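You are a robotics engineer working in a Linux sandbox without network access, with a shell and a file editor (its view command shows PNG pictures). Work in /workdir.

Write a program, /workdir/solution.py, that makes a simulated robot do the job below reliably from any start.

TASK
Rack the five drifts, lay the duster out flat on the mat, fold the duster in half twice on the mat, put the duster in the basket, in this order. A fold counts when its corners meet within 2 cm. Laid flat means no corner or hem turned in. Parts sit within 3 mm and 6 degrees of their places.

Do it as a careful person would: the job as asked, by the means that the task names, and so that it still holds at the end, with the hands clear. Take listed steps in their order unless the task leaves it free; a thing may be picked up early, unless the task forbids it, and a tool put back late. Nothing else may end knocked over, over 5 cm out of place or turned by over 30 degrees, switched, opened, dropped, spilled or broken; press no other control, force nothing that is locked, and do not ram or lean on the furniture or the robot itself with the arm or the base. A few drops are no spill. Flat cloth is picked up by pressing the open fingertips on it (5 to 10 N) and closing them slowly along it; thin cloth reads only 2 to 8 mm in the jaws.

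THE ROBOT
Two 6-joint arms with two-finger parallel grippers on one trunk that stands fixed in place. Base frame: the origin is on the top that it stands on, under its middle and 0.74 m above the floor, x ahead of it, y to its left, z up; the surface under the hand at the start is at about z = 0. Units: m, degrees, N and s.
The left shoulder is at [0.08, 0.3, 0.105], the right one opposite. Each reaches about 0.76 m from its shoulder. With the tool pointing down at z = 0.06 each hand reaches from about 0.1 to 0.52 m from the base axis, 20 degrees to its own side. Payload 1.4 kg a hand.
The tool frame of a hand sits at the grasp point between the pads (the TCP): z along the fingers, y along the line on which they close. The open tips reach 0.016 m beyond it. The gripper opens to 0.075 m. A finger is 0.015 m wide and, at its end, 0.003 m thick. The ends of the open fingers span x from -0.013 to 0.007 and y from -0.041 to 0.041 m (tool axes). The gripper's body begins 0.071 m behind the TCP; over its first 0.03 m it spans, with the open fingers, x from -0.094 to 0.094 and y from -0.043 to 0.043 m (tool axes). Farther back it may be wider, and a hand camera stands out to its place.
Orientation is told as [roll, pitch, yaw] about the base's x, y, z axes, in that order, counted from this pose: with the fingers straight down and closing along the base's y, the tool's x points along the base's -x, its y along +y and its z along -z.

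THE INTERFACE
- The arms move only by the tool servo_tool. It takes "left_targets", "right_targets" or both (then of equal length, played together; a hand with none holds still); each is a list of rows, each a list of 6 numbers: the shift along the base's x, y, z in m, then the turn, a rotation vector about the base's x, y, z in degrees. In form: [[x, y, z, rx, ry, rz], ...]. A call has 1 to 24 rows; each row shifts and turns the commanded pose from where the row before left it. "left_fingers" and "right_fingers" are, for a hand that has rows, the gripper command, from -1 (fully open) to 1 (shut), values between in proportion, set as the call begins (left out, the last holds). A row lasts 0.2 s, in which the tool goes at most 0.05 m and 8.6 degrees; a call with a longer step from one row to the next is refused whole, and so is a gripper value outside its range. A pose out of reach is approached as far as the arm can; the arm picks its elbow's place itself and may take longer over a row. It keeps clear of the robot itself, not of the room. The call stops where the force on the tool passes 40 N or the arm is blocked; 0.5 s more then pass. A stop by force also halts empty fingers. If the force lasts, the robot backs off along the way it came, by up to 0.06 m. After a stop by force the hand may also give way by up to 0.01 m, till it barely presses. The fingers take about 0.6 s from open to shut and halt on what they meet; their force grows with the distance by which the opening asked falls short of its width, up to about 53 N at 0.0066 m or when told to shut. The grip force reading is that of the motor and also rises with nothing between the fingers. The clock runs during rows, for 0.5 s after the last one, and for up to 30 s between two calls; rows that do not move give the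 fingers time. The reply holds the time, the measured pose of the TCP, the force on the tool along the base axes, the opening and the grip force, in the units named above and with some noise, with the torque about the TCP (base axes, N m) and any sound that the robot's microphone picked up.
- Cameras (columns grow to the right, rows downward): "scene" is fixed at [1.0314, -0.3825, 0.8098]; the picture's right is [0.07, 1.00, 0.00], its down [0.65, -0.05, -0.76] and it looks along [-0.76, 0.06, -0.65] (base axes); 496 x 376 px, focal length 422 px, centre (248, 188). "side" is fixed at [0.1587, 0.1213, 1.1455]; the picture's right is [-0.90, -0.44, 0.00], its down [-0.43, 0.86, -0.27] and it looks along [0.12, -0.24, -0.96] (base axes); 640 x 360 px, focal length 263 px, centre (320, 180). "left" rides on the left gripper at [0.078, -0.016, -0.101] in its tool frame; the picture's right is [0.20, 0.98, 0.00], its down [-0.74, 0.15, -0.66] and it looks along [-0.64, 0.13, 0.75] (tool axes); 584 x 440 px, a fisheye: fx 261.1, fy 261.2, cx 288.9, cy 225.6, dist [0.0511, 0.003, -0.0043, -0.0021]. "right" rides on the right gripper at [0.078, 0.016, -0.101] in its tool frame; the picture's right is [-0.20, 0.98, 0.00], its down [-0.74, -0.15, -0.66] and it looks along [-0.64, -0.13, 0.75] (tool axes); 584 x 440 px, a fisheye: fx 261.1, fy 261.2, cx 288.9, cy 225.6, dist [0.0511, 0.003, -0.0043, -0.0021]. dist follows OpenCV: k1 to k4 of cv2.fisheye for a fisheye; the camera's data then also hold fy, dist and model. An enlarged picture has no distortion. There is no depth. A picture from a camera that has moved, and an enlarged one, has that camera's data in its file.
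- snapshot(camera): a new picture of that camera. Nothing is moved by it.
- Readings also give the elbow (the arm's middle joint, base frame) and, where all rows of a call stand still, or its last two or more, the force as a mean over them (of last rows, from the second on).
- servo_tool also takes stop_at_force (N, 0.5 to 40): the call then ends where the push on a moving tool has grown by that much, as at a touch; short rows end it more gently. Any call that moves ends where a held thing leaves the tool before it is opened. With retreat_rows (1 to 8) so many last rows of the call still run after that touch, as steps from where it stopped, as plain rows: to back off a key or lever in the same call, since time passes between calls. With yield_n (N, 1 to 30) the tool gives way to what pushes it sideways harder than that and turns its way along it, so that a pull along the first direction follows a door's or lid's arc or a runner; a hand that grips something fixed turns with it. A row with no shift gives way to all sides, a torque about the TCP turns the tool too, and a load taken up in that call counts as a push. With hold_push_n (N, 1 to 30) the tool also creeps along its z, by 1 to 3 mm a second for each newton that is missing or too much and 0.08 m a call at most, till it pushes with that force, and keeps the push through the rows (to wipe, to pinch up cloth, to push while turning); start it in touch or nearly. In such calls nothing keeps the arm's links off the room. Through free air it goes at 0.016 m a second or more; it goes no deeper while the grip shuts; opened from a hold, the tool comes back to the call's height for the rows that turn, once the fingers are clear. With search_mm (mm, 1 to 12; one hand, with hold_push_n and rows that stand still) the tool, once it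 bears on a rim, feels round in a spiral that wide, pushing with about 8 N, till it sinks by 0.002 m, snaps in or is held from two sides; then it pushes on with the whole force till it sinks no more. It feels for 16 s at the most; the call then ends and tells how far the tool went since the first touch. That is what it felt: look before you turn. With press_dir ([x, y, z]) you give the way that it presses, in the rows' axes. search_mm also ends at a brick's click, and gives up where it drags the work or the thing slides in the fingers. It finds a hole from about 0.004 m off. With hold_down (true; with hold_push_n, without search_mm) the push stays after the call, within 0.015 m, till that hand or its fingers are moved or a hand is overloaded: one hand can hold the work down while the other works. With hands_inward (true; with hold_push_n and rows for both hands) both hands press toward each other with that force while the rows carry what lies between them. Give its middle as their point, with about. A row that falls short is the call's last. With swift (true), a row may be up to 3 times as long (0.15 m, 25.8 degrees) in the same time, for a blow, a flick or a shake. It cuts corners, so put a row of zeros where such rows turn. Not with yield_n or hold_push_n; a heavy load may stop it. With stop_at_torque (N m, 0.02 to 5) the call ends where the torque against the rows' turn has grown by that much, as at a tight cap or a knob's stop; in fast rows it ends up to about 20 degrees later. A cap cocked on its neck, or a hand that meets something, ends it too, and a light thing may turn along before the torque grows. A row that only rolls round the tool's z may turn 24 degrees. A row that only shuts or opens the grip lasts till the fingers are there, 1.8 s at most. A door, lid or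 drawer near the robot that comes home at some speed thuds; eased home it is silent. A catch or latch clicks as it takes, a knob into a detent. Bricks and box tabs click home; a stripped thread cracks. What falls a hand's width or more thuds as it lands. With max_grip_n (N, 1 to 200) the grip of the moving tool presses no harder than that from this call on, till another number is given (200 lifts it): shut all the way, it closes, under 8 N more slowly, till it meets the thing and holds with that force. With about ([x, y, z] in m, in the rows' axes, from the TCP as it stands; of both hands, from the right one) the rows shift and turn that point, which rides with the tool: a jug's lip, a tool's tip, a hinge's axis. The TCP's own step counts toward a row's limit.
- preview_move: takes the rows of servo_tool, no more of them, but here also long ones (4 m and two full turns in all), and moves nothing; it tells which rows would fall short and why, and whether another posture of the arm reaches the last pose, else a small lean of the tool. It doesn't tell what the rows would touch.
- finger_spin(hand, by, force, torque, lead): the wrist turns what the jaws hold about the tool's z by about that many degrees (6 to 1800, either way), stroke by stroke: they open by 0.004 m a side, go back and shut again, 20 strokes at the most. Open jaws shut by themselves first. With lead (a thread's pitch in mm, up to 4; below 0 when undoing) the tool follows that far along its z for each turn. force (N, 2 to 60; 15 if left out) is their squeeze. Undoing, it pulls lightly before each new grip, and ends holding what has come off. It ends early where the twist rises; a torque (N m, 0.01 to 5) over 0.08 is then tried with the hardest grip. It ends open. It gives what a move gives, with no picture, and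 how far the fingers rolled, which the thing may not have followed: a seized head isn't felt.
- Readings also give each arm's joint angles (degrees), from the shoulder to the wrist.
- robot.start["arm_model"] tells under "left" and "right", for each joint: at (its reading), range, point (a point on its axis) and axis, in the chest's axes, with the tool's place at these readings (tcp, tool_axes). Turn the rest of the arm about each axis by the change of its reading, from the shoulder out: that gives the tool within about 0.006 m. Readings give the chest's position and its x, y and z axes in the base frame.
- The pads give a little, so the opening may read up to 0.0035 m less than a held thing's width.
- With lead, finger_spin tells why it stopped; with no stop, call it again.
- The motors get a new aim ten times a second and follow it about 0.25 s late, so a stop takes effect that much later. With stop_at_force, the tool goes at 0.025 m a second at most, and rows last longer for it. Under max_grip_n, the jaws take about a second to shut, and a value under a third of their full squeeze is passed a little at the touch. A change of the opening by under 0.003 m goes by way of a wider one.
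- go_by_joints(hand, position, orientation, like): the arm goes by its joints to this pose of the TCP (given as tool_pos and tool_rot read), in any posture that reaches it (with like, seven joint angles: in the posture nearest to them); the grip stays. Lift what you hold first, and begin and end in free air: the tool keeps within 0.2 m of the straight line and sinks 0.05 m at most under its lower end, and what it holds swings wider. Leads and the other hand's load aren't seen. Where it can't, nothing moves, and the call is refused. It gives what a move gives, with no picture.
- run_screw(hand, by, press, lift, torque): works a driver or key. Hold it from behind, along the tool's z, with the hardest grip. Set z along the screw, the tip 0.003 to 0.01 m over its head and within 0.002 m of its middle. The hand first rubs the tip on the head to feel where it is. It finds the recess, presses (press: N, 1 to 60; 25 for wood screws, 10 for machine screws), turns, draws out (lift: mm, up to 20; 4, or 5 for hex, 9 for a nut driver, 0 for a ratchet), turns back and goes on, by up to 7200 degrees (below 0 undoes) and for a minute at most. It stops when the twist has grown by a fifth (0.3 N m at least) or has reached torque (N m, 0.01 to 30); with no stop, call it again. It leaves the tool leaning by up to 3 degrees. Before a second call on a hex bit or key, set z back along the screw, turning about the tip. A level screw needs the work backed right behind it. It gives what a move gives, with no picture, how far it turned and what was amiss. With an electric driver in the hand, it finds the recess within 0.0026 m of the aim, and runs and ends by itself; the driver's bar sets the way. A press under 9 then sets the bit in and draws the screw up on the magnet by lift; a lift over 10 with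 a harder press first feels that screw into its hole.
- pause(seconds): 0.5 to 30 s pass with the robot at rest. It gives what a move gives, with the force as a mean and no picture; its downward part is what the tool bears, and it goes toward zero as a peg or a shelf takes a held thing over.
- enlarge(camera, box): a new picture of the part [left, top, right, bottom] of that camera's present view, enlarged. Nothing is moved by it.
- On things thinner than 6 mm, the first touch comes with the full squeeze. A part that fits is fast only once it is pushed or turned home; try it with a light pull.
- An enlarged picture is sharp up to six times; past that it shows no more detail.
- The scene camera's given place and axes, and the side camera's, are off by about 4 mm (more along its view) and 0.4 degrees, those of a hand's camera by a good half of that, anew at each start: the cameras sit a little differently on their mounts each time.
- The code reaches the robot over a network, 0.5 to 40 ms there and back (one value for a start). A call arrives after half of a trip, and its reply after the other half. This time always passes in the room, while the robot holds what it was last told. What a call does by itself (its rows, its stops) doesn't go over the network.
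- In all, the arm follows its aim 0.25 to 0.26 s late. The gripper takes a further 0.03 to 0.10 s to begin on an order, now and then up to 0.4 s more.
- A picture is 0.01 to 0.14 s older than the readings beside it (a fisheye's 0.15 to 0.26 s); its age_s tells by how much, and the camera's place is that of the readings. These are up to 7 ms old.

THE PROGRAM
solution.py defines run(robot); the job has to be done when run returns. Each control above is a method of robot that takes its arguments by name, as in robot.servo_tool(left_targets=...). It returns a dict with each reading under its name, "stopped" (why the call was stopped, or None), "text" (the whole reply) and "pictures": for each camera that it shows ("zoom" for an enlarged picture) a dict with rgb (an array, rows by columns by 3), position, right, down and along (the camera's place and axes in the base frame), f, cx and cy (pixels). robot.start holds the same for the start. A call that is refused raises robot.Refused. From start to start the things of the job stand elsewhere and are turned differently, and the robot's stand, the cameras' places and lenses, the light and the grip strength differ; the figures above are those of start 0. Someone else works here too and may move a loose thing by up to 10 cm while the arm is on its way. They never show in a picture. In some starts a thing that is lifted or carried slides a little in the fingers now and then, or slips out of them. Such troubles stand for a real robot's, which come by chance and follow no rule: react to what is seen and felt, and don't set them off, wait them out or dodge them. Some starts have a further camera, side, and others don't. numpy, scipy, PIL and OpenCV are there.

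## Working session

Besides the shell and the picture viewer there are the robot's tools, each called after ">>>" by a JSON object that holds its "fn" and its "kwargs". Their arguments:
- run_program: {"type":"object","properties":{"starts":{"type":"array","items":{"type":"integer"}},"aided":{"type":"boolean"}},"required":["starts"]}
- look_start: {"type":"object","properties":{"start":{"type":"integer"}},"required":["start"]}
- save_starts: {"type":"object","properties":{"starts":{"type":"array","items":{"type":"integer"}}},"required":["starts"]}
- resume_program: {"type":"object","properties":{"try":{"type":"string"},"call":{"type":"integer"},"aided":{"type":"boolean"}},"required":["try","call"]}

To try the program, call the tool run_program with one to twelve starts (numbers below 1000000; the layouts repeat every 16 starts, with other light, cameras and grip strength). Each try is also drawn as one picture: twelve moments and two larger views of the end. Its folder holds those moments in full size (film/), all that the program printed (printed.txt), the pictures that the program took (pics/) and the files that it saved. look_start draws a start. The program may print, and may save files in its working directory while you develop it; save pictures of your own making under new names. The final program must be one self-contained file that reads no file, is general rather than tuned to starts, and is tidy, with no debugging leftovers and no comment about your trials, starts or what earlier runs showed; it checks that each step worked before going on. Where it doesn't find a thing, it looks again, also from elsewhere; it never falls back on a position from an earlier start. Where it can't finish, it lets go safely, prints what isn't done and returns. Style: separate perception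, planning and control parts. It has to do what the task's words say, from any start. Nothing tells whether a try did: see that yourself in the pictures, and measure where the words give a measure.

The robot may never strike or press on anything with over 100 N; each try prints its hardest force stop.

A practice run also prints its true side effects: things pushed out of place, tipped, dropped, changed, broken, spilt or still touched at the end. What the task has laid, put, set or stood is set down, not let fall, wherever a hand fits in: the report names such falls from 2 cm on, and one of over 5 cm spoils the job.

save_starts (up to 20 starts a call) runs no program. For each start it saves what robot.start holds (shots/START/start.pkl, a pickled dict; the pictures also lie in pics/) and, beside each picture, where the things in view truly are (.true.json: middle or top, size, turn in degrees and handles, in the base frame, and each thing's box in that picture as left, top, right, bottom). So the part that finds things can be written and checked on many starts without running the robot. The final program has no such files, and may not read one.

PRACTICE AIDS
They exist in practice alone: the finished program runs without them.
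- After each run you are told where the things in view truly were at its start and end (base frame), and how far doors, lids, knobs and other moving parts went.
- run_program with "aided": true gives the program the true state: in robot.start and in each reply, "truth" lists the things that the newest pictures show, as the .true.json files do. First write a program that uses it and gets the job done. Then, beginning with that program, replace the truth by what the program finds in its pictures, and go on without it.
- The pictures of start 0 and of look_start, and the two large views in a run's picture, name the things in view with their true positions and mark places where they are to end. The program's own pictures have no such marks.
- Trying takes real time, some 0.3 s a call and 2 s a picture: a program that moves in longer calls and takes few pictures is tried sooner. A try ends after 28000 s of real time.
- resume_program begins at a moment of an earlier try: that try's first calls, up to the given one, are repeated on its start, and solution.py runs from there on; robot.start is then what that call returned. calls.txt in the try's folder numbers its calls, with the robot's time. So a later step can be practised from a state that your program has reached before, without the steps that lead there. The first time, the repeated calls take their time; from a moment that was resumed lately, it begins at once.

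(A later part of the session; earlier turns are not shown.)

```bash
cd /workdir && wc -l src/*.py && cat mk
```

```text
  239 src/10_geometry.py
  154 src/20_views.py
  239 src/30_mat.py
  202 src/40_drifts.py
  142 src/45_duster.py
  123 src/60_paths.py
  105 src/62_drift_plans.py
  245 src/64_cloth_plans.py
  179 src/70_control.py
  147 src/80_racking.py
  246 src/82_duster.py
   10 src/90_run.py
 2031 total
#!/bin/bash
# ./mk eN  -> dev build ; ./mk -> final build
cd /workdir
if [ -z "$1" ]; then cat src/*.py > solution.py; else cat src/*.py exp/devlib.py $(for a in "$@"; do echo exp/$a.py; done) > solution.py; fi
python3 -m py_compile solution.py
```

```bash
cd /workdir && cat src/00*.py 2>/dev/null; cat src/10_geometry.py src/20_views.py
```

```text
"""Racks five bearing drifts, lays a duster flat, folds it twice and puts it in a basket.

The parts of this file, in order: geometry, perception, planning, control and the job itself.
Lengths are in metres and angles in degrees; places are in the robot's base frame.
"""
import copy
import itertools
import re
from dataclasses import dataclass
from typing import NamedTuple

import cv2
import numpy as np
from scipy import ndimage
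from scipy.optimize import least_squares
from scipy.spatial.transform import Rotation

# ======================================================================================
# Geometry
# ======================================================================================

LEFT, RIGHT = HANDS = ("left", "right")
OTHER = {LEFT: RIGHT, RIGHT: LEFT}
UP = np.array([0.0, 0.0, 1.0])
FINGERS_DOWN = np.diag([-1.0, 1.0, -1.0])

FOOT = {LEFT: np.array([0.06, 0.3]), RIGHT: np.array([0.06, -0.3])}
MIRROR = {LEFT: -1.0, RIGHT: 1.0}
SHOULDER_OUT, SHOULDER_UP = 0.02, 0.105
UPPER_ARM, FOREARM, WRIST_LINK = 0.264, 0.2523, 0.074
FOREARM_CRANK = np.radians(13.77)
WRIST_IN_TOOL = np.array([-0.044, 0.0, -0.1663])
JOINT_LOW = np.array([-148.0, -88.0, 33.0, -88.0, 2.0, -118.0])
JOINT_HIGH = np.array([173.0, 118.0, 175.0, 88.0, 178.0, 118.0])
JAW_SPAN = 0.075
TIP = np.array([-0.002, 0.0, 0.016])


def unit(v):
    v = np.asarray(v, float)
    return v / np.maximum(np.linalg.norm(v, axis=-1, keepdims=True), 1e-12)


def length(v):
    return np.linalg.norm(v, axis=-1)


def dot(a, b):
    return np.sum(a * b, axis=-1)


def column(values):
    return np.asarray(values, float)[..., None]


def at_height(xy, z):
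    """The point or points xy, put at height z."""
    xy = np.asarray(xy, float)
    return np.stack(np.broadcast_arrays(xy[..., 0], xy[..., 1], z), axis=-1)


def bearing(v):
    return np.degrees(np.arctan2(np.asarray(v)[..., 1], np.asarray(v)[..., 0]))


def heading(angle):
    return np.stack([np.cos(np.radians(angle)), np.sin(np.radians(angle))], axis=-1)


def across(v):
    """The level vector or vectors v, turned a quarter turn to the left."""
    return np.stack([-v[..., 1], v[..., 0]], axis=-1)


def wrap(angle, period=360.0):
    return (angle + period / 2) % period - period / 2


def turn(rotvec):
    """The rotation matrix for a rotation vector, or for each of many."""
    rotvec = np.asarray(rotvec, float)
    return Rotation.from_rotvec(rotvec.reshape(-1, 3), degrees=True).as_matrix().reshape(rotvec.shape + (3,))


def turn_between(start, end):
    return Rotation.from_matrix(end @ np.swapaxes(start, -1, -2)).as_rotvec(degrees=True)


def leaning(lean, towards):
    """The turn that swings downward fingers by `lean` towards the bearing `towards`."""
    return turn(column(lean) * at_height(-across(heading(towards)), 0.0))


def attitude(yaw, lean=0.0):
    """Tool axes with a level closing line, the fingers leaning towards the bearing `yaw`."""
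    return leaning(lean, yaw) @ turn(column(yaw) * UP) @ FINGERS_DOWN


def arm_bearing(hand, point):
    return bearing(np.asarray(point)[..., :2] - FOOT[hand])


class Pose(NamedTuple):
    """A tool's place and its axes as columns; both may be stacks of many."""
    position: np.ndarray
    axes: np.ndarray

    @classmethod
    def placing(cls, local, point, axes):
        """The pose with these axes that puts the point `local` of the tool at `point`."""
        return cls(point - axes @ local, axes)

    @classmethod
    def stacked(cls, poses):
        return cls(*map(np.array, zip(*poses)))

    def item(self, index):
        return Pose(self.position[index], self.axes[index])

    def at(self, local):
        return self.position + self.axes @ local

    def to_local(self, points):
        return (points - self.position) @ self.axes

    def moved(self, shift):
        return Pose(self.position + shift, self.axes)

    def changed(self, step):
        """The pose after a step: a shift, then a rotation vector."""
        return Pose(self.position + step[..., :3], turn(step[..., 3:]) @ self.axes)

    def step_to(self, other):
        return np.concatenate([other.position - self.position, turn_between(self.axes, other.axes)], axis=-1)


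@dataclass
class Frame:
    """A place and a turn on the table."""
    centre: np.ndarray
    yaw: float

    def to_base(self, local):
        local = np.asarray(local, float)
        axis = heading(self.yaw)
        return self.centre + local[..., :1] * axis + local[..., 1:2] * across(axis)

    def to_local(self, points):
        axis = heading(self.yaw)
        return (np.asarray(points)[..., :2] - self.centre) @ np.stack([axis, across(axis)], axis=1)

    def corners(self, size):
        """The corners of a rectangle of this size, anticlockwise."""
        return self.to_base(np.array([[-1, -1], [1, -1], [1, 1], [-1, 1]]) * np.asarray(size) / 2)


def joint_angles(hand, pose):
    """The six joint angles for a tool pose; the elbow is straight where the arm is too short."""
    wrist, fingers = pose.at(WRIST_IN_TOOL), pose.axes[..., 2]
    out = at_height(unit(wrist[..., :2] - FOOT[hand]), 0.0)
    pitch = np.arctan2(dot(fingers, out), fingers[..., 2]) % (2 * np.pi)
    side = np.arcsin(np.clip(dot(fingers[..., :2], across(out)), -1, 1))
    r = length(wrist[..., :2] - FOOT[hand]) - SHOULDER_OUT - WRIST_LINK * np.sin(pitch)
    h = wrist[..., 2] - SHOULDER_UP - WRIST_LINK * np.cos(pitch)
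    bend = np.arccos(np.clip((r * r + h * h - UPPER_ARM ** 2 - FOREARM ** 2) / (2 * UPPER_ARM * FOREARM), -1, 1))
    shoulder = np.arctan2(r, h) - np.arctan2(FOREARM * np.sin(bend), UPPER_ARM + FOREARM * np.cos(bend))
    elbow = bend + FOREARM_CRANK
    unrolled = column(np.cos(pitch)) * out - column(np.sin(pitch)) * UP
    roll = np.arctan2(-dot(unrolled, pose.axes[..., 1]), dot(unrolled, pose.axes[..., 0]))
    sign = MIRROR[hand]
    angles = (sign * np.radians(bearing(out)), shoulder, elbow, pitch - shoulder - elbow,
              np.pi / 2 - sign * side, sign * roll)
    return np.degrees(np.stack(angles, axis=-1))


def arm_shape(hand, angles):
    """For six joint angles: the shoulder, the elbow and two points of the wrist, and the tool's pose."""
    sign = MIRROR[hand]
    out = at_height(heading(sign * np.asarray(angles)[..., 0]), 0.0)
    _, shoulder, elbow, nod, side, roll = column(np.moveaxis(np.radians(angles), -1, 0))
    pitch, side = shoulder + elbow + nod, sign * (np.pi / 2 - side)
    points = [at_height(FOOT[hand], SHOULDER_UP) + SHOULDER_OUT * out]
    for link, slope in ((UPPER_ARM, shoulder), (FOREARM, shoulder + elbow - FOREARM_CRANK), (WRIST_LINK, pitch)):
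        points.append(points[-1] + link * (np.sin(slope) * out + np.cos(slope) * UP))
    z = np.cos(side) * unit(points[3] - points[2]) + np.sin(side) * at_height(across(out), 0.0)
    unrolled = np.cos(pitch) * out - np.sin(pitch) * UP
    x = np.cos(roll) * unrolled + np.sin(sign * roll) * np.cross(z, unrolled)
    return points, Pose.placing(WRIST_IN_TOOL, points[3], np.stack([x, np.cross(z, x), z], axis=-1))


def tool_pose(hand, angles):
    return arm_shape(hand, angles)[1]


def jacobian(hand, angles):
    """The tool's step for a degree of each joint, as columns."""
    return 100 * tool_pose(hand, angles).step_to(tool_pose(hand, angles + 0.01 * np.eye(6))).T


def joint_room(hand, pose):
    """How far the joint nearest to its end is from it; below zero for a pose out of reach."""
    angles = joint_angles(hand, pose)
    return np.minimum(angles - JOINT_LOW, JOINT_HIGH - angles).min(axis=-1)


HAND_BALLS = np.array([[0.09, 0.0, -0.116, 0.042], [0.03, 0.0, -0.145, 0.02], [-0.044, 0.0, -0.14, 0.04],
                       *([x, y, -0.085, 0.032] for x in (-0.074, -0.02) for y in (-0.03, 0.03)),
                       [-0.03, 0.0, -0.035, 0.03], [0.0, 0.0, 0.0, 0.02]])
ARM_RADIUS, FOOT_RADIUS = 0.037, 0.052
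TRUNK_BALLS = np.array([[0.0, 0.0, 0.02, 0.055], *([0.0, 0.0, z, 0.035] for z in np.arange(0.08, 0.6, 0.05))])


def balls_of(hand, pose):
    """Balls (x, y, z, radius) that cover the foot with the upper arm, the forearm with the wrist, and the hand."""
    points = arm_shape(hand, joint_angles(hand, pose))[0]
    points = [np.broadcast_to(at_height(FOOT[hand], 0.02), points[0].shape)] + points
    links = [np.linspace(a, b, count, axis=-2) for a, b, count in zip(points, points[1:], (3, 8, 6, 2))]
    upper, lower = (np.insert(np.concatenate(links[i:i + 2], axis=-2), 3, ARM_RADIUS, axis=-1) for i in (0, 2))
    upper[..., :4, 3] = FOOT_RADIUS
    gripper = np.stack([np.insert(pose.at(ball[:3]), 3, ball[3], axis=-1) for ball in HAND_BALLS], axis=-2)
    return upper, lower, gripper


def gap_between(balls, others):
    a, b = balls[..., :, None, :], others[..., None, :, :]
    return (length(a[..., :3] - b[..., :3]) - a[..., 3] - b[..., 3]).min(axis=(-1, -2))


def gap_to_body(hand, pose):
    """The room between a hand and its own upper arm, or between the arm and the trunk."""
    upper, lower, gripper = balls_of(hand, pose)
    return np.minimum(gap_between(upper, gripper), gap_between(np.concatenate([lower, gripper], axis=-2), TRUNK_BALLS))


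def gap_between_arms(poses):
    """The room between the two arms; the hands, whose corners stick out of their balls, count as closer."""
    left, right = (balls_of(hand, poses[hand]) for hand in HANDS)
    return np.minimum(gap_between(np.concatenate(left, axis=-2), np.concatenate(right, axis=-2)),
                      gap_between(left[2], right[2]) - 0.024)

# ======================================================================================
# Perception: pictures
# ======================================================================================


def box_points(xs, ys, zs):
    return np.array(list(itertools.product(xs, ys, zs)), float)


TRUNK_PARTS = [box_points((-0.05, 0.05), (-0.05, 0.05), (0.0, 0.06)), box_points((-0.02, 0.02), (-0.02, 0.02), (0.0, 1.0))]


def hand_parts(opening):
    """Corner points of the gripper's convex parts, in tool axes."""
    finger = np.vstack([box_points((-0.008, 0.004), (0.0, 0.003), (0.017,)),
                        box_points((-0.085, 0.012), (0.0, 0.025), (-0.064,))]) + [0, opening / 2, 0]
    return [finger, finger * [1, -1, 1],
            box_points((-0.094, 0.002), (-0.066, 0.066), (-0.066, -0.1)),
            box_points((-0.078, -0.01), (-0.034, 0.034), (-0.1, -0.2))]


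def camera_parts(hand):
    """Corner points of a hand's camera and of its stalk, in tool axes."""
    box = box_points((0.07, 0.108), (-0.004, 0.04), (-0.132, -0.094))
    stalk = np.vstack([box_points((-0.01,), (-0.01, 0.01), (-0.16, -0.145)), box_points((0.09,), (0.005, 0.025), (-0.14, -0.125))])
    return [corners * [1, MIRROR[hand], 1] for corners in (box, stalk)]


def points_within(corners, count=5):
    """Points on all the lines between the corners of a convex body."""
    first, second = np.triu_indices(len(corners), 1)
    return np.unique(np.linspace(corners[first], corners[second], count).reshape(-1, 3).round(4), axis=0)


@dataclass
class Chart:
    """A grid of square cells on the table: rows grow with x, columns with y."""
    low: np.ndarray
    high: np.ndarray
    cell: float

    @classmethod
    def around(cls, centre, reach, cell):
        """A square chart with a cell right at its centre."""
        reach = cell * np.ceil(reach / cell)
        return cls(centre - reach, centre + reach + cell / 2, cell)

    def places(self):
        xs, ys = (np.arange(self.low[i], self.high[i], self.cell) for i in (0, 1))
        return np.stack(np.meshgrid(xs, ys, indexing="ij"), axis=-1)

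    def place(self, pixels):
        return self.low + np.asarray(pixels, float)[..., ::-1] * self.cell

    def pixel(self, places):
        return ((np.asarray(places)[..., :2] - self.low) / self.cell)[..., ::-1]


def read_at(image, pixels):
    """The values of an image at pixels [..., (column, row)]; zero outside it."""
    shape = pixels.shape[:-1]
    grid = np.ascontiguousarray(pixels, np.float32).reshape(shape[0] if shape else 1, -1, 2)
    return cv2.remap(image.astype(np.float32), grid, None, cv2.INTER_LINEAR).reshape(shape + image.shape[2:])


def mean_over(image, window):
    """At each cell, the mean of the image over the window put there."""
    return cv2.filter2D(image.astype(np.float32), -1, window / window.sum(), borderType=cv2.BORDER_CONSTANT)


class View:
    """A picture with its camera's geometry."""

    def __init__(self, picture):
        self.rgb = np.asarray(picture["rgb"], np.float32)
        self.position = np.array(picture["position"], float)
        axes = np.stack([picture["right"], picture["down"], picture["along"]], axis=1)
        self.axes = Rotation.from_matrix(axes).as_matrix()
        self.focal = np.array([picture["f"], picture.get("fy", picture["f"])])
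        self.centre = np.array([picture["cx"], picture["cy"]]) - 0.5
        self.fisheye = picture.get("model") == "fisheye"
        self.clear = np.ones(self.rgb.shape[:2], np.uint8)
        self.off_axis = np.linspace(0.0, 1.5, 1501)
        if self.fisheye:
            self.radii = self.off_axis * np.polyval([*picture["dist"][::-1], 1.0], self.off_axis ** 2)
            rows, columns = np.indices(self.clear.shape)
            self.clear[np.hypot(columns - self.centre[0], rows - self.centre[1]) > 1.1 * self.focal[0]] = 0
        else:
            self.radii = np.tan(self.off_axis)

    def project(self, points):
        local = (np.asarray(points) - self.position) @ self.axes
        radius = np.interp(np.arctan2(length(local[..., :2]), local[..., 2]), self.off_axis, self.radii)
        return self.centre + self.focal * unit(local[..., :2]) * np.asarray(radius)[..., None]

    def rays(self, pixels):
        flat = (np.asarray(pixels, float) - self.centre) / self.focal
        angle = np.asarray(np.interp(length(flat), self.radii, self.off_axis))[..., None]
        return np.concatenate([unit(flat) * np.sin(angle), np.cos(angle)], axis=-1) @ self.axes.T

    def on_level(self, pixels, z):
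        """Where the rays through these pixels meet the level z."""
        return meet_level(self.position, self.rays(pixels), z)

    def look_up(self, points):
        """The colours at these points, and whether the picture shows them."""
        pixels = self.project(points)
        return read_at(self.rgb, pixels), read_at(self.clear, pixels) > 0.99

    def hide(self, parts, margin=4):
        """Marks what these convex bodies, each given by its corner points, cover in the picture."""
        for points in map(points_within, parts):
            points = points[unit(points - self.position) @ self.axes[:, 2] > 0.1]
            if len(points) > 2:
                hull = cv2.convexHull(self.project(points).round().astype(np.int32))
                cv2.fillConvexPoly(self.clear, hull, 0)
                cv2.polylines(self.clear, [hull], True, 0, 2 * margin)

    def camera_after(self, step, pivot):
        """The camera's place and axes after a step that turns about `pivot`."""
        rotation = turn(step[3:])
        return pivot + step[:3] + rotation @ (self.position - pivot), rotation @ self.axes


def meet_level(origin, rays, z):
    return origin[:2] + rays[..., :2] * ((z - origin[2]) / np.minimum(rays[..., 2:], -1e-3))


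def greenness(rgb):
    return (rgb[..., 1] - rgb[..., 0]) / (rgb[..., 1] + rgb[..., 0] + 8.0)


def yellowness(rgb):
    return (rgb[..., 0] - rgb[..., 2]) / (rgb[..., 0] + rgb[..., 2] + 8.0)


def arm_parts(hand, pose, opening, with_camera=True):
    """Corner points of convex bodies that cover an arm with its hand, in the base frame."""
    angles = joint_angles(hand, pose)
    joints = [at_height(FOOT[hand], 0.035)] + arm_shape(hand, angles)[0]
    cube = ARM_RADIUS * box_points((-1, 1), (-1, 1), (-1, 1)) @ turn(MIRROR[hand] * angles[0] * UP).T
    carried = hand_parts(opening) + (camera_parts(hand) if with_camera else [])
    return ([pose.position + corners @ pose.axes.T for corners in carried]
            + [np.vstack([a + cube, b + cube]) for a, b in zip(joints, joints[1:])])


def peak_offsets(scores, offsets):
    """For each row of scores, the offset of its peak (between samples) and the peak's height."""
    best = np.clip(scores.argmax(axis=1), 1, scores.shape[1] - 2)
    before, top, after = (scores[np.arange(len(scores)), best + i] for i in (-1, 0, 1))
    between = np.clip(0.5 * (after - before) / np.maximum(2 * top - before - after, 1e-9), -1, 1)
    return offsets[best] + between * (offsets[1] - offsets[0]), top
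```

```bash
cd /workdir && cat src/30_mat.py src/40_drifts.py
```

```text
# ======================================================================================
# Perception: the basket, and the mat and the rack, to whose edges all pictures are tied
# ======================================================================================

MAT_TOP = 0.003
DRIFT_WIDTHS = np.array([0.016, 0.019, 0.022, 0.026, 0.03])
FINE_SEARCH = 0.004
TABLE_COLOUR = np.array([96.0, 138.0, 108.0])


def is_table(rgb):
    return greenness(rgb) > 0.1


def is_grey(rgb):
    return (np.abs(greenness(rgb)) < 0.07) & (np.abs(yellowness(rgb)) < 0.16)


def is_wood(rgb):
    return (greenness(rgb) < -0.05) & (yellowness(rgb) > 0.18)


def is_white(rgb):
    return is_grey(rgb) & (rgb[..., 1] > 115)


class Slab:
    """A low rectangular thing on the table. Each kind has its size, top and colour."""

    def __init__(self, frame):
        self.frame = frame

    def beyond(self, points):
        """How far these points lie outside; below zero for points on the slab."""
        return (np.abs(self.frame.to_local(points)) - self.size / 2).max(axis=-1)

    def edge_marks(self, view, search):
        """Finds the edge within `search` of where it is expected: pixels, points on it, outward normals."""
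        points, normals = rectangle_rim(self.frame, self.size)
        points = at_height(points, np.where(dot(view.position[:2] - points, normals) > 0, 0.0, self.top))
        offsets = np.arange(-search - 0.004, search + 0.004, 0.0005)
        outward = at_height(normals, 0.0)
        rgb, shown = view.look_up(points[:, None] + column(offsets) * outward[:, None])
        fits = np.roll(self.has_colour(rgb) & shown, 8, axis=1) & np.roll(is_table(rgb) & shown, -8, axis=1)
        fits[:, :8] = fits[:, -8:] = False
        rise = ndimage.gaussian_filter1d(rgb[..., 1] - rgb[..., 0], 2.0, axis=1, order=1)
        offset, strength = peak_offsets(np.where(fits, rise, 0.0), offsets)
        good = strength > 0.6
        return view.project(points + column(offset) * outward)[good], points[good], normals[good]

    def fit_to(self, view, search):
        """Moves the frame onto the edges that the picture shows. Returns how many marks then agree."""
        for reach in (search, search / 2, FINE_SEARCH, FINE_SEARCH):
            pixels, points, normals = self.edge_marks(view, reach)
            if len(pixels) < 10:
                return 0
            gaps = edge_gaps(view.position, view.rays(pixels), points, normals)
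            slopes = np.column_stack([normals, dot(across(points[:, :2] - self.frame.centre), normals), np.ones(len(gaps))])
            fit = least_squares(lambda x: np.append(slopes @ x - gaps, x[3]), np.zeros(4), loss="soft_l1", f_scale=reach / 8)
            self.frame = Frame(self.frame.centre + fit.x[:2], self.frame.yaw + np.degrees(fit.x[2]))
        return np.sum(np.abs(fit.fun) < self.size.max() / 150)


class Mat(Slab):
    size, top, period = np.array([0.42, 0.45]), MAT_TOP, 180
    has_colour = staticmethod(is_grey)

    @property
    def table_rim(self):
        """The x at which the table ends."""
        return self.frame.centre[0] + self.size[0] / 2 + 0.04


class Basket(Slab):
    size, top = np.array([0.23, 0.23]), 0.04
    has_colour = staticmethod(is_white)


class Rack(Slab):
    """A wooden plate with a tube for each drift."""
    size, top, period = np.array([0.136, 0.156]), 0.0078, 360
    has_colour = staticmethod(is_wood)
    SOCKETS = np.array([[0.012, -0.048], [0.012, 0.0], [0.012, 0.048], [-0.04, -0.028], [-0.04, 0.028]])
    BORES = DRIFT_WIDTHS / 2 + 0.0003
    BORE_TOP, LIP, WALL = 0.024, 0.026, 0.005

    def __init__(self, frame):
        super().__init__(frame)
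        self.filled = np.zeros(len(self.SOCKETS), bool)

    def socket(self, index):
        return self.frame.to_base(self.SOCKETS[index])

    def edge_marks(self, view, search):
        marks = super().edge_marks(view, search)
        if search > FINE_SEARCH or self.filled.all():
            return marks
        return tuple(map(np.concatenate, zip(marks, self.bore_marks(view))))

    def bore_marks(self, view):
        """Marks like those of the edge, where the dark bores of the empty tubes meet their bright lips."""
        empty = np.repeat(np.flatnonzero(~self.filled), 20)
        normals = heading(18.0 * np.arange(len(empty)))
        points = at_height(self.socket(empty) + column(self.BORES[empty]) * normals, self.BORE_TOP)
        offsets, outward = np.arange(-0.004, 0.004, 0.0002), at_height(normals, 0.0)
        rgb, shown = view.look_up(points[:, None] + column(offsets) * outward[:, None])
        rise = ndimage.gaussian_filter1d(np.log(rgb[..., 0] + 5.0), 2.5, axis=1, order=1)
        offset, strength = peak_offsets(rise * is_wood(rgb), offsets)
        sight = view.position - points
        good = (strength > 0.03) & shown.all(axis=1) & (dot(sight, outward) < 0.8 * sight[:, 2])
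        return view.project(points + column(offset) * outward)[good], points[good], normals[good]


def rectangle_rim(frame, size, count=24):
    """Points along a rectangle's sides, and the outward normals there."""
    corners = frame.corners(size)
    sides = np.roll(corners, -1, axis=0) - corners
    share = column(np.linspace(0.04, 0.96, count))
    return (corners[:, None] + share * sides[:, None]).reshape(-1, 2), np.repeat(-across(unit(sides)), count, axis=0)


def edge_gaps(origin, rays, points, normals):
    """How far outside the edges through `points` these rays pass."""
    return dot(meet_level(origin, rays, points[:, 2:]) - points[:, :2], normals)


def rough_frame(views, slab, chart):
    """Where within the chart these pictures show a rectangle like the slab on the table, or None."""
    sights = [view.look_up(at_height(chart.places(), z)) for view in views for z in (0.0, slab.top)]
    bare = np.any([shown & is_table(rgb) for rgb, shown in sights], axis=0)
    evidence = np.where(bare, -1.0, np.any([shown & slab.has_colour(rgb) for rgb, shown in sights], axis=0))
    window = Chart.around(np.zeros(2), length(slab.size) / 2 + 6 * chart.cell, chart.cell).places()
    candidates = []
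    for yaw in range(-90, 90, 5):
        beyond = type(slab)(Frame(np.zeros(2), yaw)).beyond(window) / chart.cell
        inner, outer = np.abs(beyond + 2.4) < 2.4, np.abs(beyond - 2.4) < 2.4
        _, top, _, pixel = cv2.minMaxLoc(mean_over(evidence, inner) - mean_over(evidence, outer))
        candidates.append((top, Frame(chart.place(pixel), float(yaw))))
    top, frame = max(candidates, key=lambda candidate: candidate[0])
    return frame if top > 0.7 else None


def find_slab(kind, view, chart):
    """The slab of this kind as the picture shows it within the chart, or None."""
    frame = rough_frame([view], kind(None), chart)
    if frame is None:
        return None
    slabs = [kind(Frame(frame.centre, wrap(frame.yaw + quarter, kind.period))) for quarter in range(0, kind.period, 90)]
    support = [slab.fit_to(view, 5 * chart.cell) for slab in slabs]
    return slabs[np.argmax(support)] if max(support) >= 20 else None


def find_basket(views, mat):
    frame = rough_frame(views, Basket(None), Chart.around(mat.frame.centre + [0.04, 0.42], 0.3, 0.004))
    return frame and Basket(frame)


def tie(view, slab, pivot, guess, spread):
    """Corrects a view's pose by the edges of a slab.

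    The correction is a step about `pivot`, expected to be `guess` with the covariance `spread`.
    Returns the step found and its covariance.
    """
    as_read = copy.copy(view)
    root = np.linalg.cholesky(spread)
    x, doubt = np.zeros(6), np.eye(6)
    rounds = ((0.045, 5.0), (0.014, 2.0), (FINE_SEARCH, 1.0))
    for search, scale in rounds[0 if np.diag(spread)[3:].max() > 1.0 else 1:]:
        view.position, view.axes = as_read.camera_after(guess + root @ x, pivot)
        pixels, points, normals = slab.edge_marks(view, search)
        if len(pixels) < 8:
            x, doubt = np.zeros(6), np.eye(6)
            break
        rays = view.rays(pixels) @ view.axes
        along, outward = (view.project(points + at_height(0.001 * way, 0.0)) - view.project(points)
                          for way in (across(normals), normals))
        weight = 2000 * np.minimum(np.abs(dot(outward, across(unit(along)))), 1.0)

        def misfit(x):
            position, axes = as_read.camera_after(guess + root @ x, pivot)
            gaps = weight * edge_gaps(position, rays @ axes.T, points, normals)
            return np.append(np.sign(gaps) * scale * np.sqrt(np.log1p((gaps / scale) ** 2)), x)

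        fit = least_squares(misfit, x, method="lm", max_nfev=150)
        x, doubt = fit.x, np.linalg.inv(0.25 * fit.jac.T @ fit.jac + 0.75 * np.eye(6))
    view.position, view.axes = as_read.camera_after(guess + root @ x, pivot)
    return guess + root @ x, root @ doubt @ root.T


class ArmError:
    """A Kalman filter for the difference between an arm's readings and its true pose.

    Its values: the play of each joint, the offset of each joint, the sag of three joints,
    the shift of the foot, and the shift and turn of the hand's camera on its mount.
    """
    DOUBT = np.array([0.25, 0.25, 0.25, 0.3, 0.4, 0.3] + [1.0, 1.3, 1.3, 3.0, 3.0, 3.0] + [3.0, 3.0, 1.0]
                     + [0.01] * 3 + [0.002] * 3 + [0.25] * 3)

    def __init__(self, hand):
        self.hand = hand
        self.values = np.zeros(len(self.DOUBT))
        self.spread = np.diag(self.DOUBT ** 2)

    def effects(self, read):
        """The step of the tool's camera for a unit of each value, as columns."""
        angles = joint_angles(self.hand, read)
        joints = jacobian(self.hand, angles)
        points = np.array(arm_shape(self.hand, angles)[0])
        load, shoulder, elbow = length(np.array([(points[3] + read.position) / 2, *points[:2]])[:, :2] - FOOT[self.hand])
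        sag = joints[:, 1:4] * [load - shoulder, load - elbow, np.sin(np.radians(angles[1:4].sum()))]
        return np.hstack([joints, joints, sag, np.eye(6, 3), np.kron(np.eye(2), read.axes)])

    def of_tool(self, read):
        """The step from a tool pose as it is read to the true one."""
        return self.effects(read)[:, :-6] @ self.values[:-6]

    def forget_play(self, travel):
        """Accounts for the joints having moved by `travel`."""
        kept = np.append(np.exp(-travel / 4.0), np.ones(len(self.DOUBT) - 6))
        self.values *= kept
        self.spread = np.outer(kept, kept) * self.spread + np.diag((1 - kept ** 2) * self.DOUBT ** 2)

    def loosen(self):
        """Accounts for the pictures being tied to another slab from now on."""
        self.spread = self.spread + np.diag((0.4 * self.DOUBT) ** 2)

    def learn(self, view, read, slab):
        """Corrects a view of the hand's camera, and learns from the correction."""
        effects = self.effects(read)
        guess, spread = effects @ self.values, effects @ self.spread @ effects.T
        if slab is None:
            view.position, view.axes = view.camera_after(guess, read.position)
            return
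        step, left_over = tie(view, slab, read.position, guess, spread)
        gain = self.spread @ effects.T @ np.linalg.inv(spread)
        self.values = self.values + gain @ (step - guess)
        self.spread = self.spread - gain @ (spread - left_over) @ gain.T


# ======================================================================================
# Perception: the drifts
# ======================================================================================

DRIFT_LENGTH, BAND_WIDTH, CHAMFER = 0.05, 0.0152, 0.0007
ARC_POINTS, FACE_POINTS = 22, 16
DRIFT_NAMES = ("red", "purple", "blue", "green", "orange")
BAND_TINTS = np.array([[0.9, -0.28], [0.18, 0.45], [-0.6, 0.37], [-0.74, -0.65], [0.55, -0.95]])
OTHER_TINTS = np.array([[0.24, -0.35], [0.36, -0.56], [0.22, -1.15], [0.2, -0.85], [-0.35, -0.22], [0.0, 0.0], [-0.1, 0.1]])


class Drift(NamedTuple):
    """A drift: its rank by width, its centre and the direction from there to its upper face."""
    index: int
    centre: np.ndarray
    axis: np.ndarray

    @property
    def radius(self):
        return DRIFT_WIDTHS[self.index] / 2

    @property
    def head(self):
        return self.centre + DRIFT_LENGTH / 2 * self.axis

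    @property
    def foot(self):
        return self.centre - DRIFT_LENGTH / 2 * self.axis

    def end_for_end(self):
        return self._replace(axis=-self.axis)

    def in_tool(self, pose):
        return Drift(self.index, pose.to_local(self.centre), self.axis @ pose.axes)

    def in_base(self, pose):
        return Drift(self.index, pose.at(self.centre), pose.axes @ self.axis)


def plane_axes(normal):
    """Two unit vectors, as rows, at right angles to a normal and to each other."""
    first = unit(np.cross(normal, np.eye(3)[np.abs(normal).argmin(axis=-1)]))
    return np.stack([first, np.cross(normal, first)], axis=-2)


def tint(rgb):
    """The logarithms of red and of blue against green."""
    return np.log((rgb[..., ::2] + 6.0) / (rgb[..., 1:2] + 6.0))


class Paints:
    """Tells the drifts' bands and bright faces in a view, allowing for its light and its colour cast."""

    def __init__(self, view):
        self.view = view
        rgb = view.rgb[::4, ::4]
        table = np.median(np.vstack([rgb[is_table(rgb)], np.tile(TABLE_COLOUR, (20, 1))]), axis=0)
        self.light, self.cast = table[1], 0.7 * (tint(table) - tint(TABLE_COLOUR))
        self.smooth = cv2.GaussianBlur(view.rgb, (0, 0), 0.7)
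        tints = (tint(self.smooth) - self.cast).astype(np.float32)
        self.misfits = np.array([np.hypot(tints[..., 0] - a, tints[..., 1] - b) for a, b in [*BAND_TINTS, *OTHER_TINTS]])

    def band(self, index):
        """For each pixel, from 0 to 1, how much it looks like this drift's band."""
        return np.clip(0.5 + (np.delete(self.misfits, index, axis=0).min(axis=0) - self.misfits[index]) / 0.4, 0, 1)

    def polished(self):
        return (self.misfits[-2] < 0.19) & (self.smooth[..., 1] > 0.8 * self.light)


def mantle(drift, eye, angles, heights):
    """Points of a drift's side, by their angle from the line that faces the eye, and the outward normals there."""
    side = unit(np.cross(drift.axis, eye - drift.centre))[..., None, :]
    axis = drift.axis[..., None, :]
    cos, sin = column(heading(angles).T)
    normals = cos * np.cross(side, axis) + sin * side
    return drift.centre[..., None, :] + drift.radius * normals + column(heights) * axis, normals


def agreement(drifts, view, band, polished):
    """How well each of many guesses at one drift agrees with the maps of a view; about 1 for a full match."""
    def mean(image, points):
        return read_at(image, view.project(points)).mean(axis=-1)

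    angles, heights, _ = box_points((-55, -18, 18, 55), (-1, 1), (0,)).T
    on, off = (mantle(drifts, view.position, angles, share * BAND_WIDTH * heights)[0] for share in (0.3, 0.75))
    flanks, outward = mantle(drifts, view.position, np.array([-90, 90]), np.zeros(2))
    rim, spokes = mantle(drifts, view.position, np.arange(0, 360, 45), np.full(8, DRIFT_LENGTH / 2))
    facing = dot(unit(view.position - drifts.centre), drifts.axis)
    banded = mean(band, on) - 0.7 * mean(band, off) - 0.4 * mean(band, flanks + 0.003 * outward)
    bright = mean(polished, rim - 0.002 * spokes) - mean(polished, rim + 0.003 * spokes)
    return np.minimum(3 * (1 - facing ** 2), 1) * banded + np.clip(2 * facing, 0, 0.5) * bright


def band_rays(view, band):
    """Rays through the largest patches of a band's colour."""
    count, _, stats, middles = cv2.connectedComponentsWithStats((band > 0.6).astype(np.uint8))
    return view.rays(middles[sorted(range(1, count), key=lambda i: -stats[i, cv2.CC_STAT_AREA])[:6]])


def likelihood(drifts):
    """A small bonus for guesses at a drift that stands or lies as it would when left alone."""
    height, upness = drifts.centre[:, 2], drifts.axis[:, 2]
    stands = (upness > 0.998) & (np.abs(height - DRIFT_LENGTH / 2 - 0.004) < 0.006)
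    lies = (upness < 0.1) & (np.abs(height - drifts.radius - 0.002) < 0.005)
    return 0.25 * stands + 0.1 * lies - 2.0 * height - (np.abs(height - 0.033) > 0.036 - drifts.radius)


def at_rest(drift):
    """The drift set exactly on its foot or its side, if it nearly stands or lies on the table."""
    if drift.axis[2] > 0.97 and drift.centre[2] < DRIFT_LENGTH / 2 + 0.004:
        return Drift(drift.index, at_height(drift.centre, DRIFT_LENGTH / 2), UP)
    if drift.axis[2] < 0.25 and drift.centre[2] < drift.radius + 0.004:
        return Drift(drift.index, at_height(drift.centre, drift.radius), unit(at_height(drift.axis, 0.0)))
    return drift


def find_drift(index, paints):
    """How much these views support the best guess at a drift, standing or not, and that guess."""
    maps = [(paint.view, paint.band(index) * paint.view.clear, paint.polished() * paint.view.clear) for paint in paints]
    rays = [(view.position, ray) for view, band, _ in maps for ray in band_rays(view, band)]
    centres = [at_height(meet_level(eye, ray, z) + 0.35 * DRIFT_WIDTHS[index] * unit(ray[:2]), z)
               for eye, ray in rays for z in np.arange(0.009, 0.055, 0.004)]
    centres = [centre for centre in centres if length(centre[:2] - FOOT[RIGHT]) < 0.8]
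    if not centres:
        return 0.0, None
    axes = np.vstack([UP, at_height(heading(np.arange(0, 180, 20)), 0.0), unit(at_height(heading(np.arange(0, 360, 45)), 1.0))])
    guesses = Drift(index, np.repeat(centres, len(axes), axis=0), np.tile(axes, (len(centres), 1)))
    random = np.random.default_rng(0)
    for spread in (1.0, 0.6, 0.4, 0.2, 0.0):
        scores = sum(agreement(guesses, *view_maps) for view_maps in maps) + likelihood(guesses)
        best = np.repeat(np.argsort(-scores)[:4 + int(30 * spread)], 60)
        steps = spread * random.normal(size=(2, len(best), 3)) * (random.random((2, len(best), 1)) < [[[0.9]], [[0.4]]])
        axes = unit(guesses.axis[best] + 0.25 * steps[1])
        guesses = Drift(index, guesses.centre[best] + 0.004 * steps[0], np.where(axes[:, 2:] < 0, -axes, axes))
    return scores.max(), at_rest(Drift(index, guesses.centre[0], guesses.axis[0]))


def drift_outline(drift, eye):
    """Points on the two arcs of a drift's band and round its face, with the ways out of and along each edge."""
    angles, heights, _ = box_points(np.linspace(-55, 55, ARC_POINTS // 2), (-1, 1), (0,)).T
    arcs, normals = mantle(drift, eye, angles, BAND_WIDTH / 2 * heights)
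    rim, spokes = mantle(drift, eye, np.linspace(60, 300, FACE_POINTS), np.full(FACE_POINTS, DRIFT_LENGTH / 2))
    return (np.vstack([arcs, rim - CHAMFER * spokes]), np.vstack([column(heights) * drift.axis, spokes]),
            np.cross(drift.axis, np.vstack([normals, spokes])))


def outline_marks(drift, paints, search):
    """For each point of the outline: the normal of the plane through the eye and the edge seen there, and if one is."""
    view = paints.view
    points, outward, along = drift_outline(drift, view.position)
    step = max(0.0002, 0.4 * length(drift.centre - view.position) / view.focal[0])
    offsets = np.arange(-search - 6 * step, search + 6 * step, step)
    sideways = unit(np.cross(points - view.position, along))
    sideways *= column(np.sign(dot(sideways, outward)))
    pixels = view.project(points[:, None] + column(offsets) * sideways[:, None])
    rgb = read_at(view.rgb, pixels)
    likeness = np.vstack([-read_at(paints.misfits[drift.index], pixels[:ARC_POINTS]),
                          np.log(rgb[ARC_POINTS:].min(axis=-1) / paints.light + 0.01) - 0.3])
    inner, outer = np.roll(likeness, 6, axis=1), np.roll(likeness, -6, axis=1)
    fits = (inner - outer > 0.15) & (inner > -0.55) & (read_at(view.clear, pixels) > 0.99)
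    fits[:, :6] = fits[:, -6:] = False
    offset, strength = peak_offsets(fits * length(ndimage.gaussian_filter1d(rgb, 1.5, axis=1, order=1)), offsets)
    strength[ARC_POINTS:] *= unit(view.position - drift.head) @ drift.axis > 0.2
    return unit(np.cross(points + column(offset) * sideways - view.position, along)), strength > 1.0


def fitted(drift, paints, doubt, search):
    """The drift fitted to its outline in one view, or None where the view does not show it within `search`.

    `doubt` tells how far off the given drift may be: across its axis, along it, and in tilt.
    """
    eye, plane = paints.view.position, plane_axes(drift.axis)
    blur = max(0.0003, 0.7 * length(drift.centre - eye) / paints.view.focal[0])

    def changed(x):
        return Drift(drift.index, drift.centre + doubt[0] * x[:2] @ plane + doubt[1] * x[2] * drift.axis,
                     unit(drift.axis + np.radians(doubt[2]) * x[3:] @ plane))

    def misfit(x):
        gaps = dot(drift_outline(changed(x), eye)[0] - eye, normals)[seen] / blur
        return np.append(gaps / (1 + (gaps / scale) ** 2) ** 0.4, x)

    x = np.zeros(5)
    for reach, scale in ((search, 3.0), (0.003, 2.0), (0.0012, 1.0)):
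        normals, seen = outline_marks(changed(x), paints, reach)
        x = least_squares(misfit, x).x
    return changed(x) if np.sum(np.abs(misfit(x)[:-5]) < 1) > 0.3 * len(seen) else None


def is_there(drift, paints):
    """Whether half or more of the views that show its place show the drift there."""
    votes = []
    for paint in paints:
        if paint.view.look_up(drift_outline(drift, paint.view.position)[0])[1].mean() > 0.7:
            seen = fitted(drift, paint, (0.0007, 0.004, 1.0), 0.004)
            face = drift.head + at_height(0.6 * drift.radius * heading(np.arange(0, 360, 30)), 0.0)
            votes.append(seen is not None and length(seen.head - drift.head) < 0.0035
                         and read_at(paint.polished(), paint.view.project(face)).mean() > 0.6)
    return 2 * sum(votes) >= max(len(votes), 1)
```

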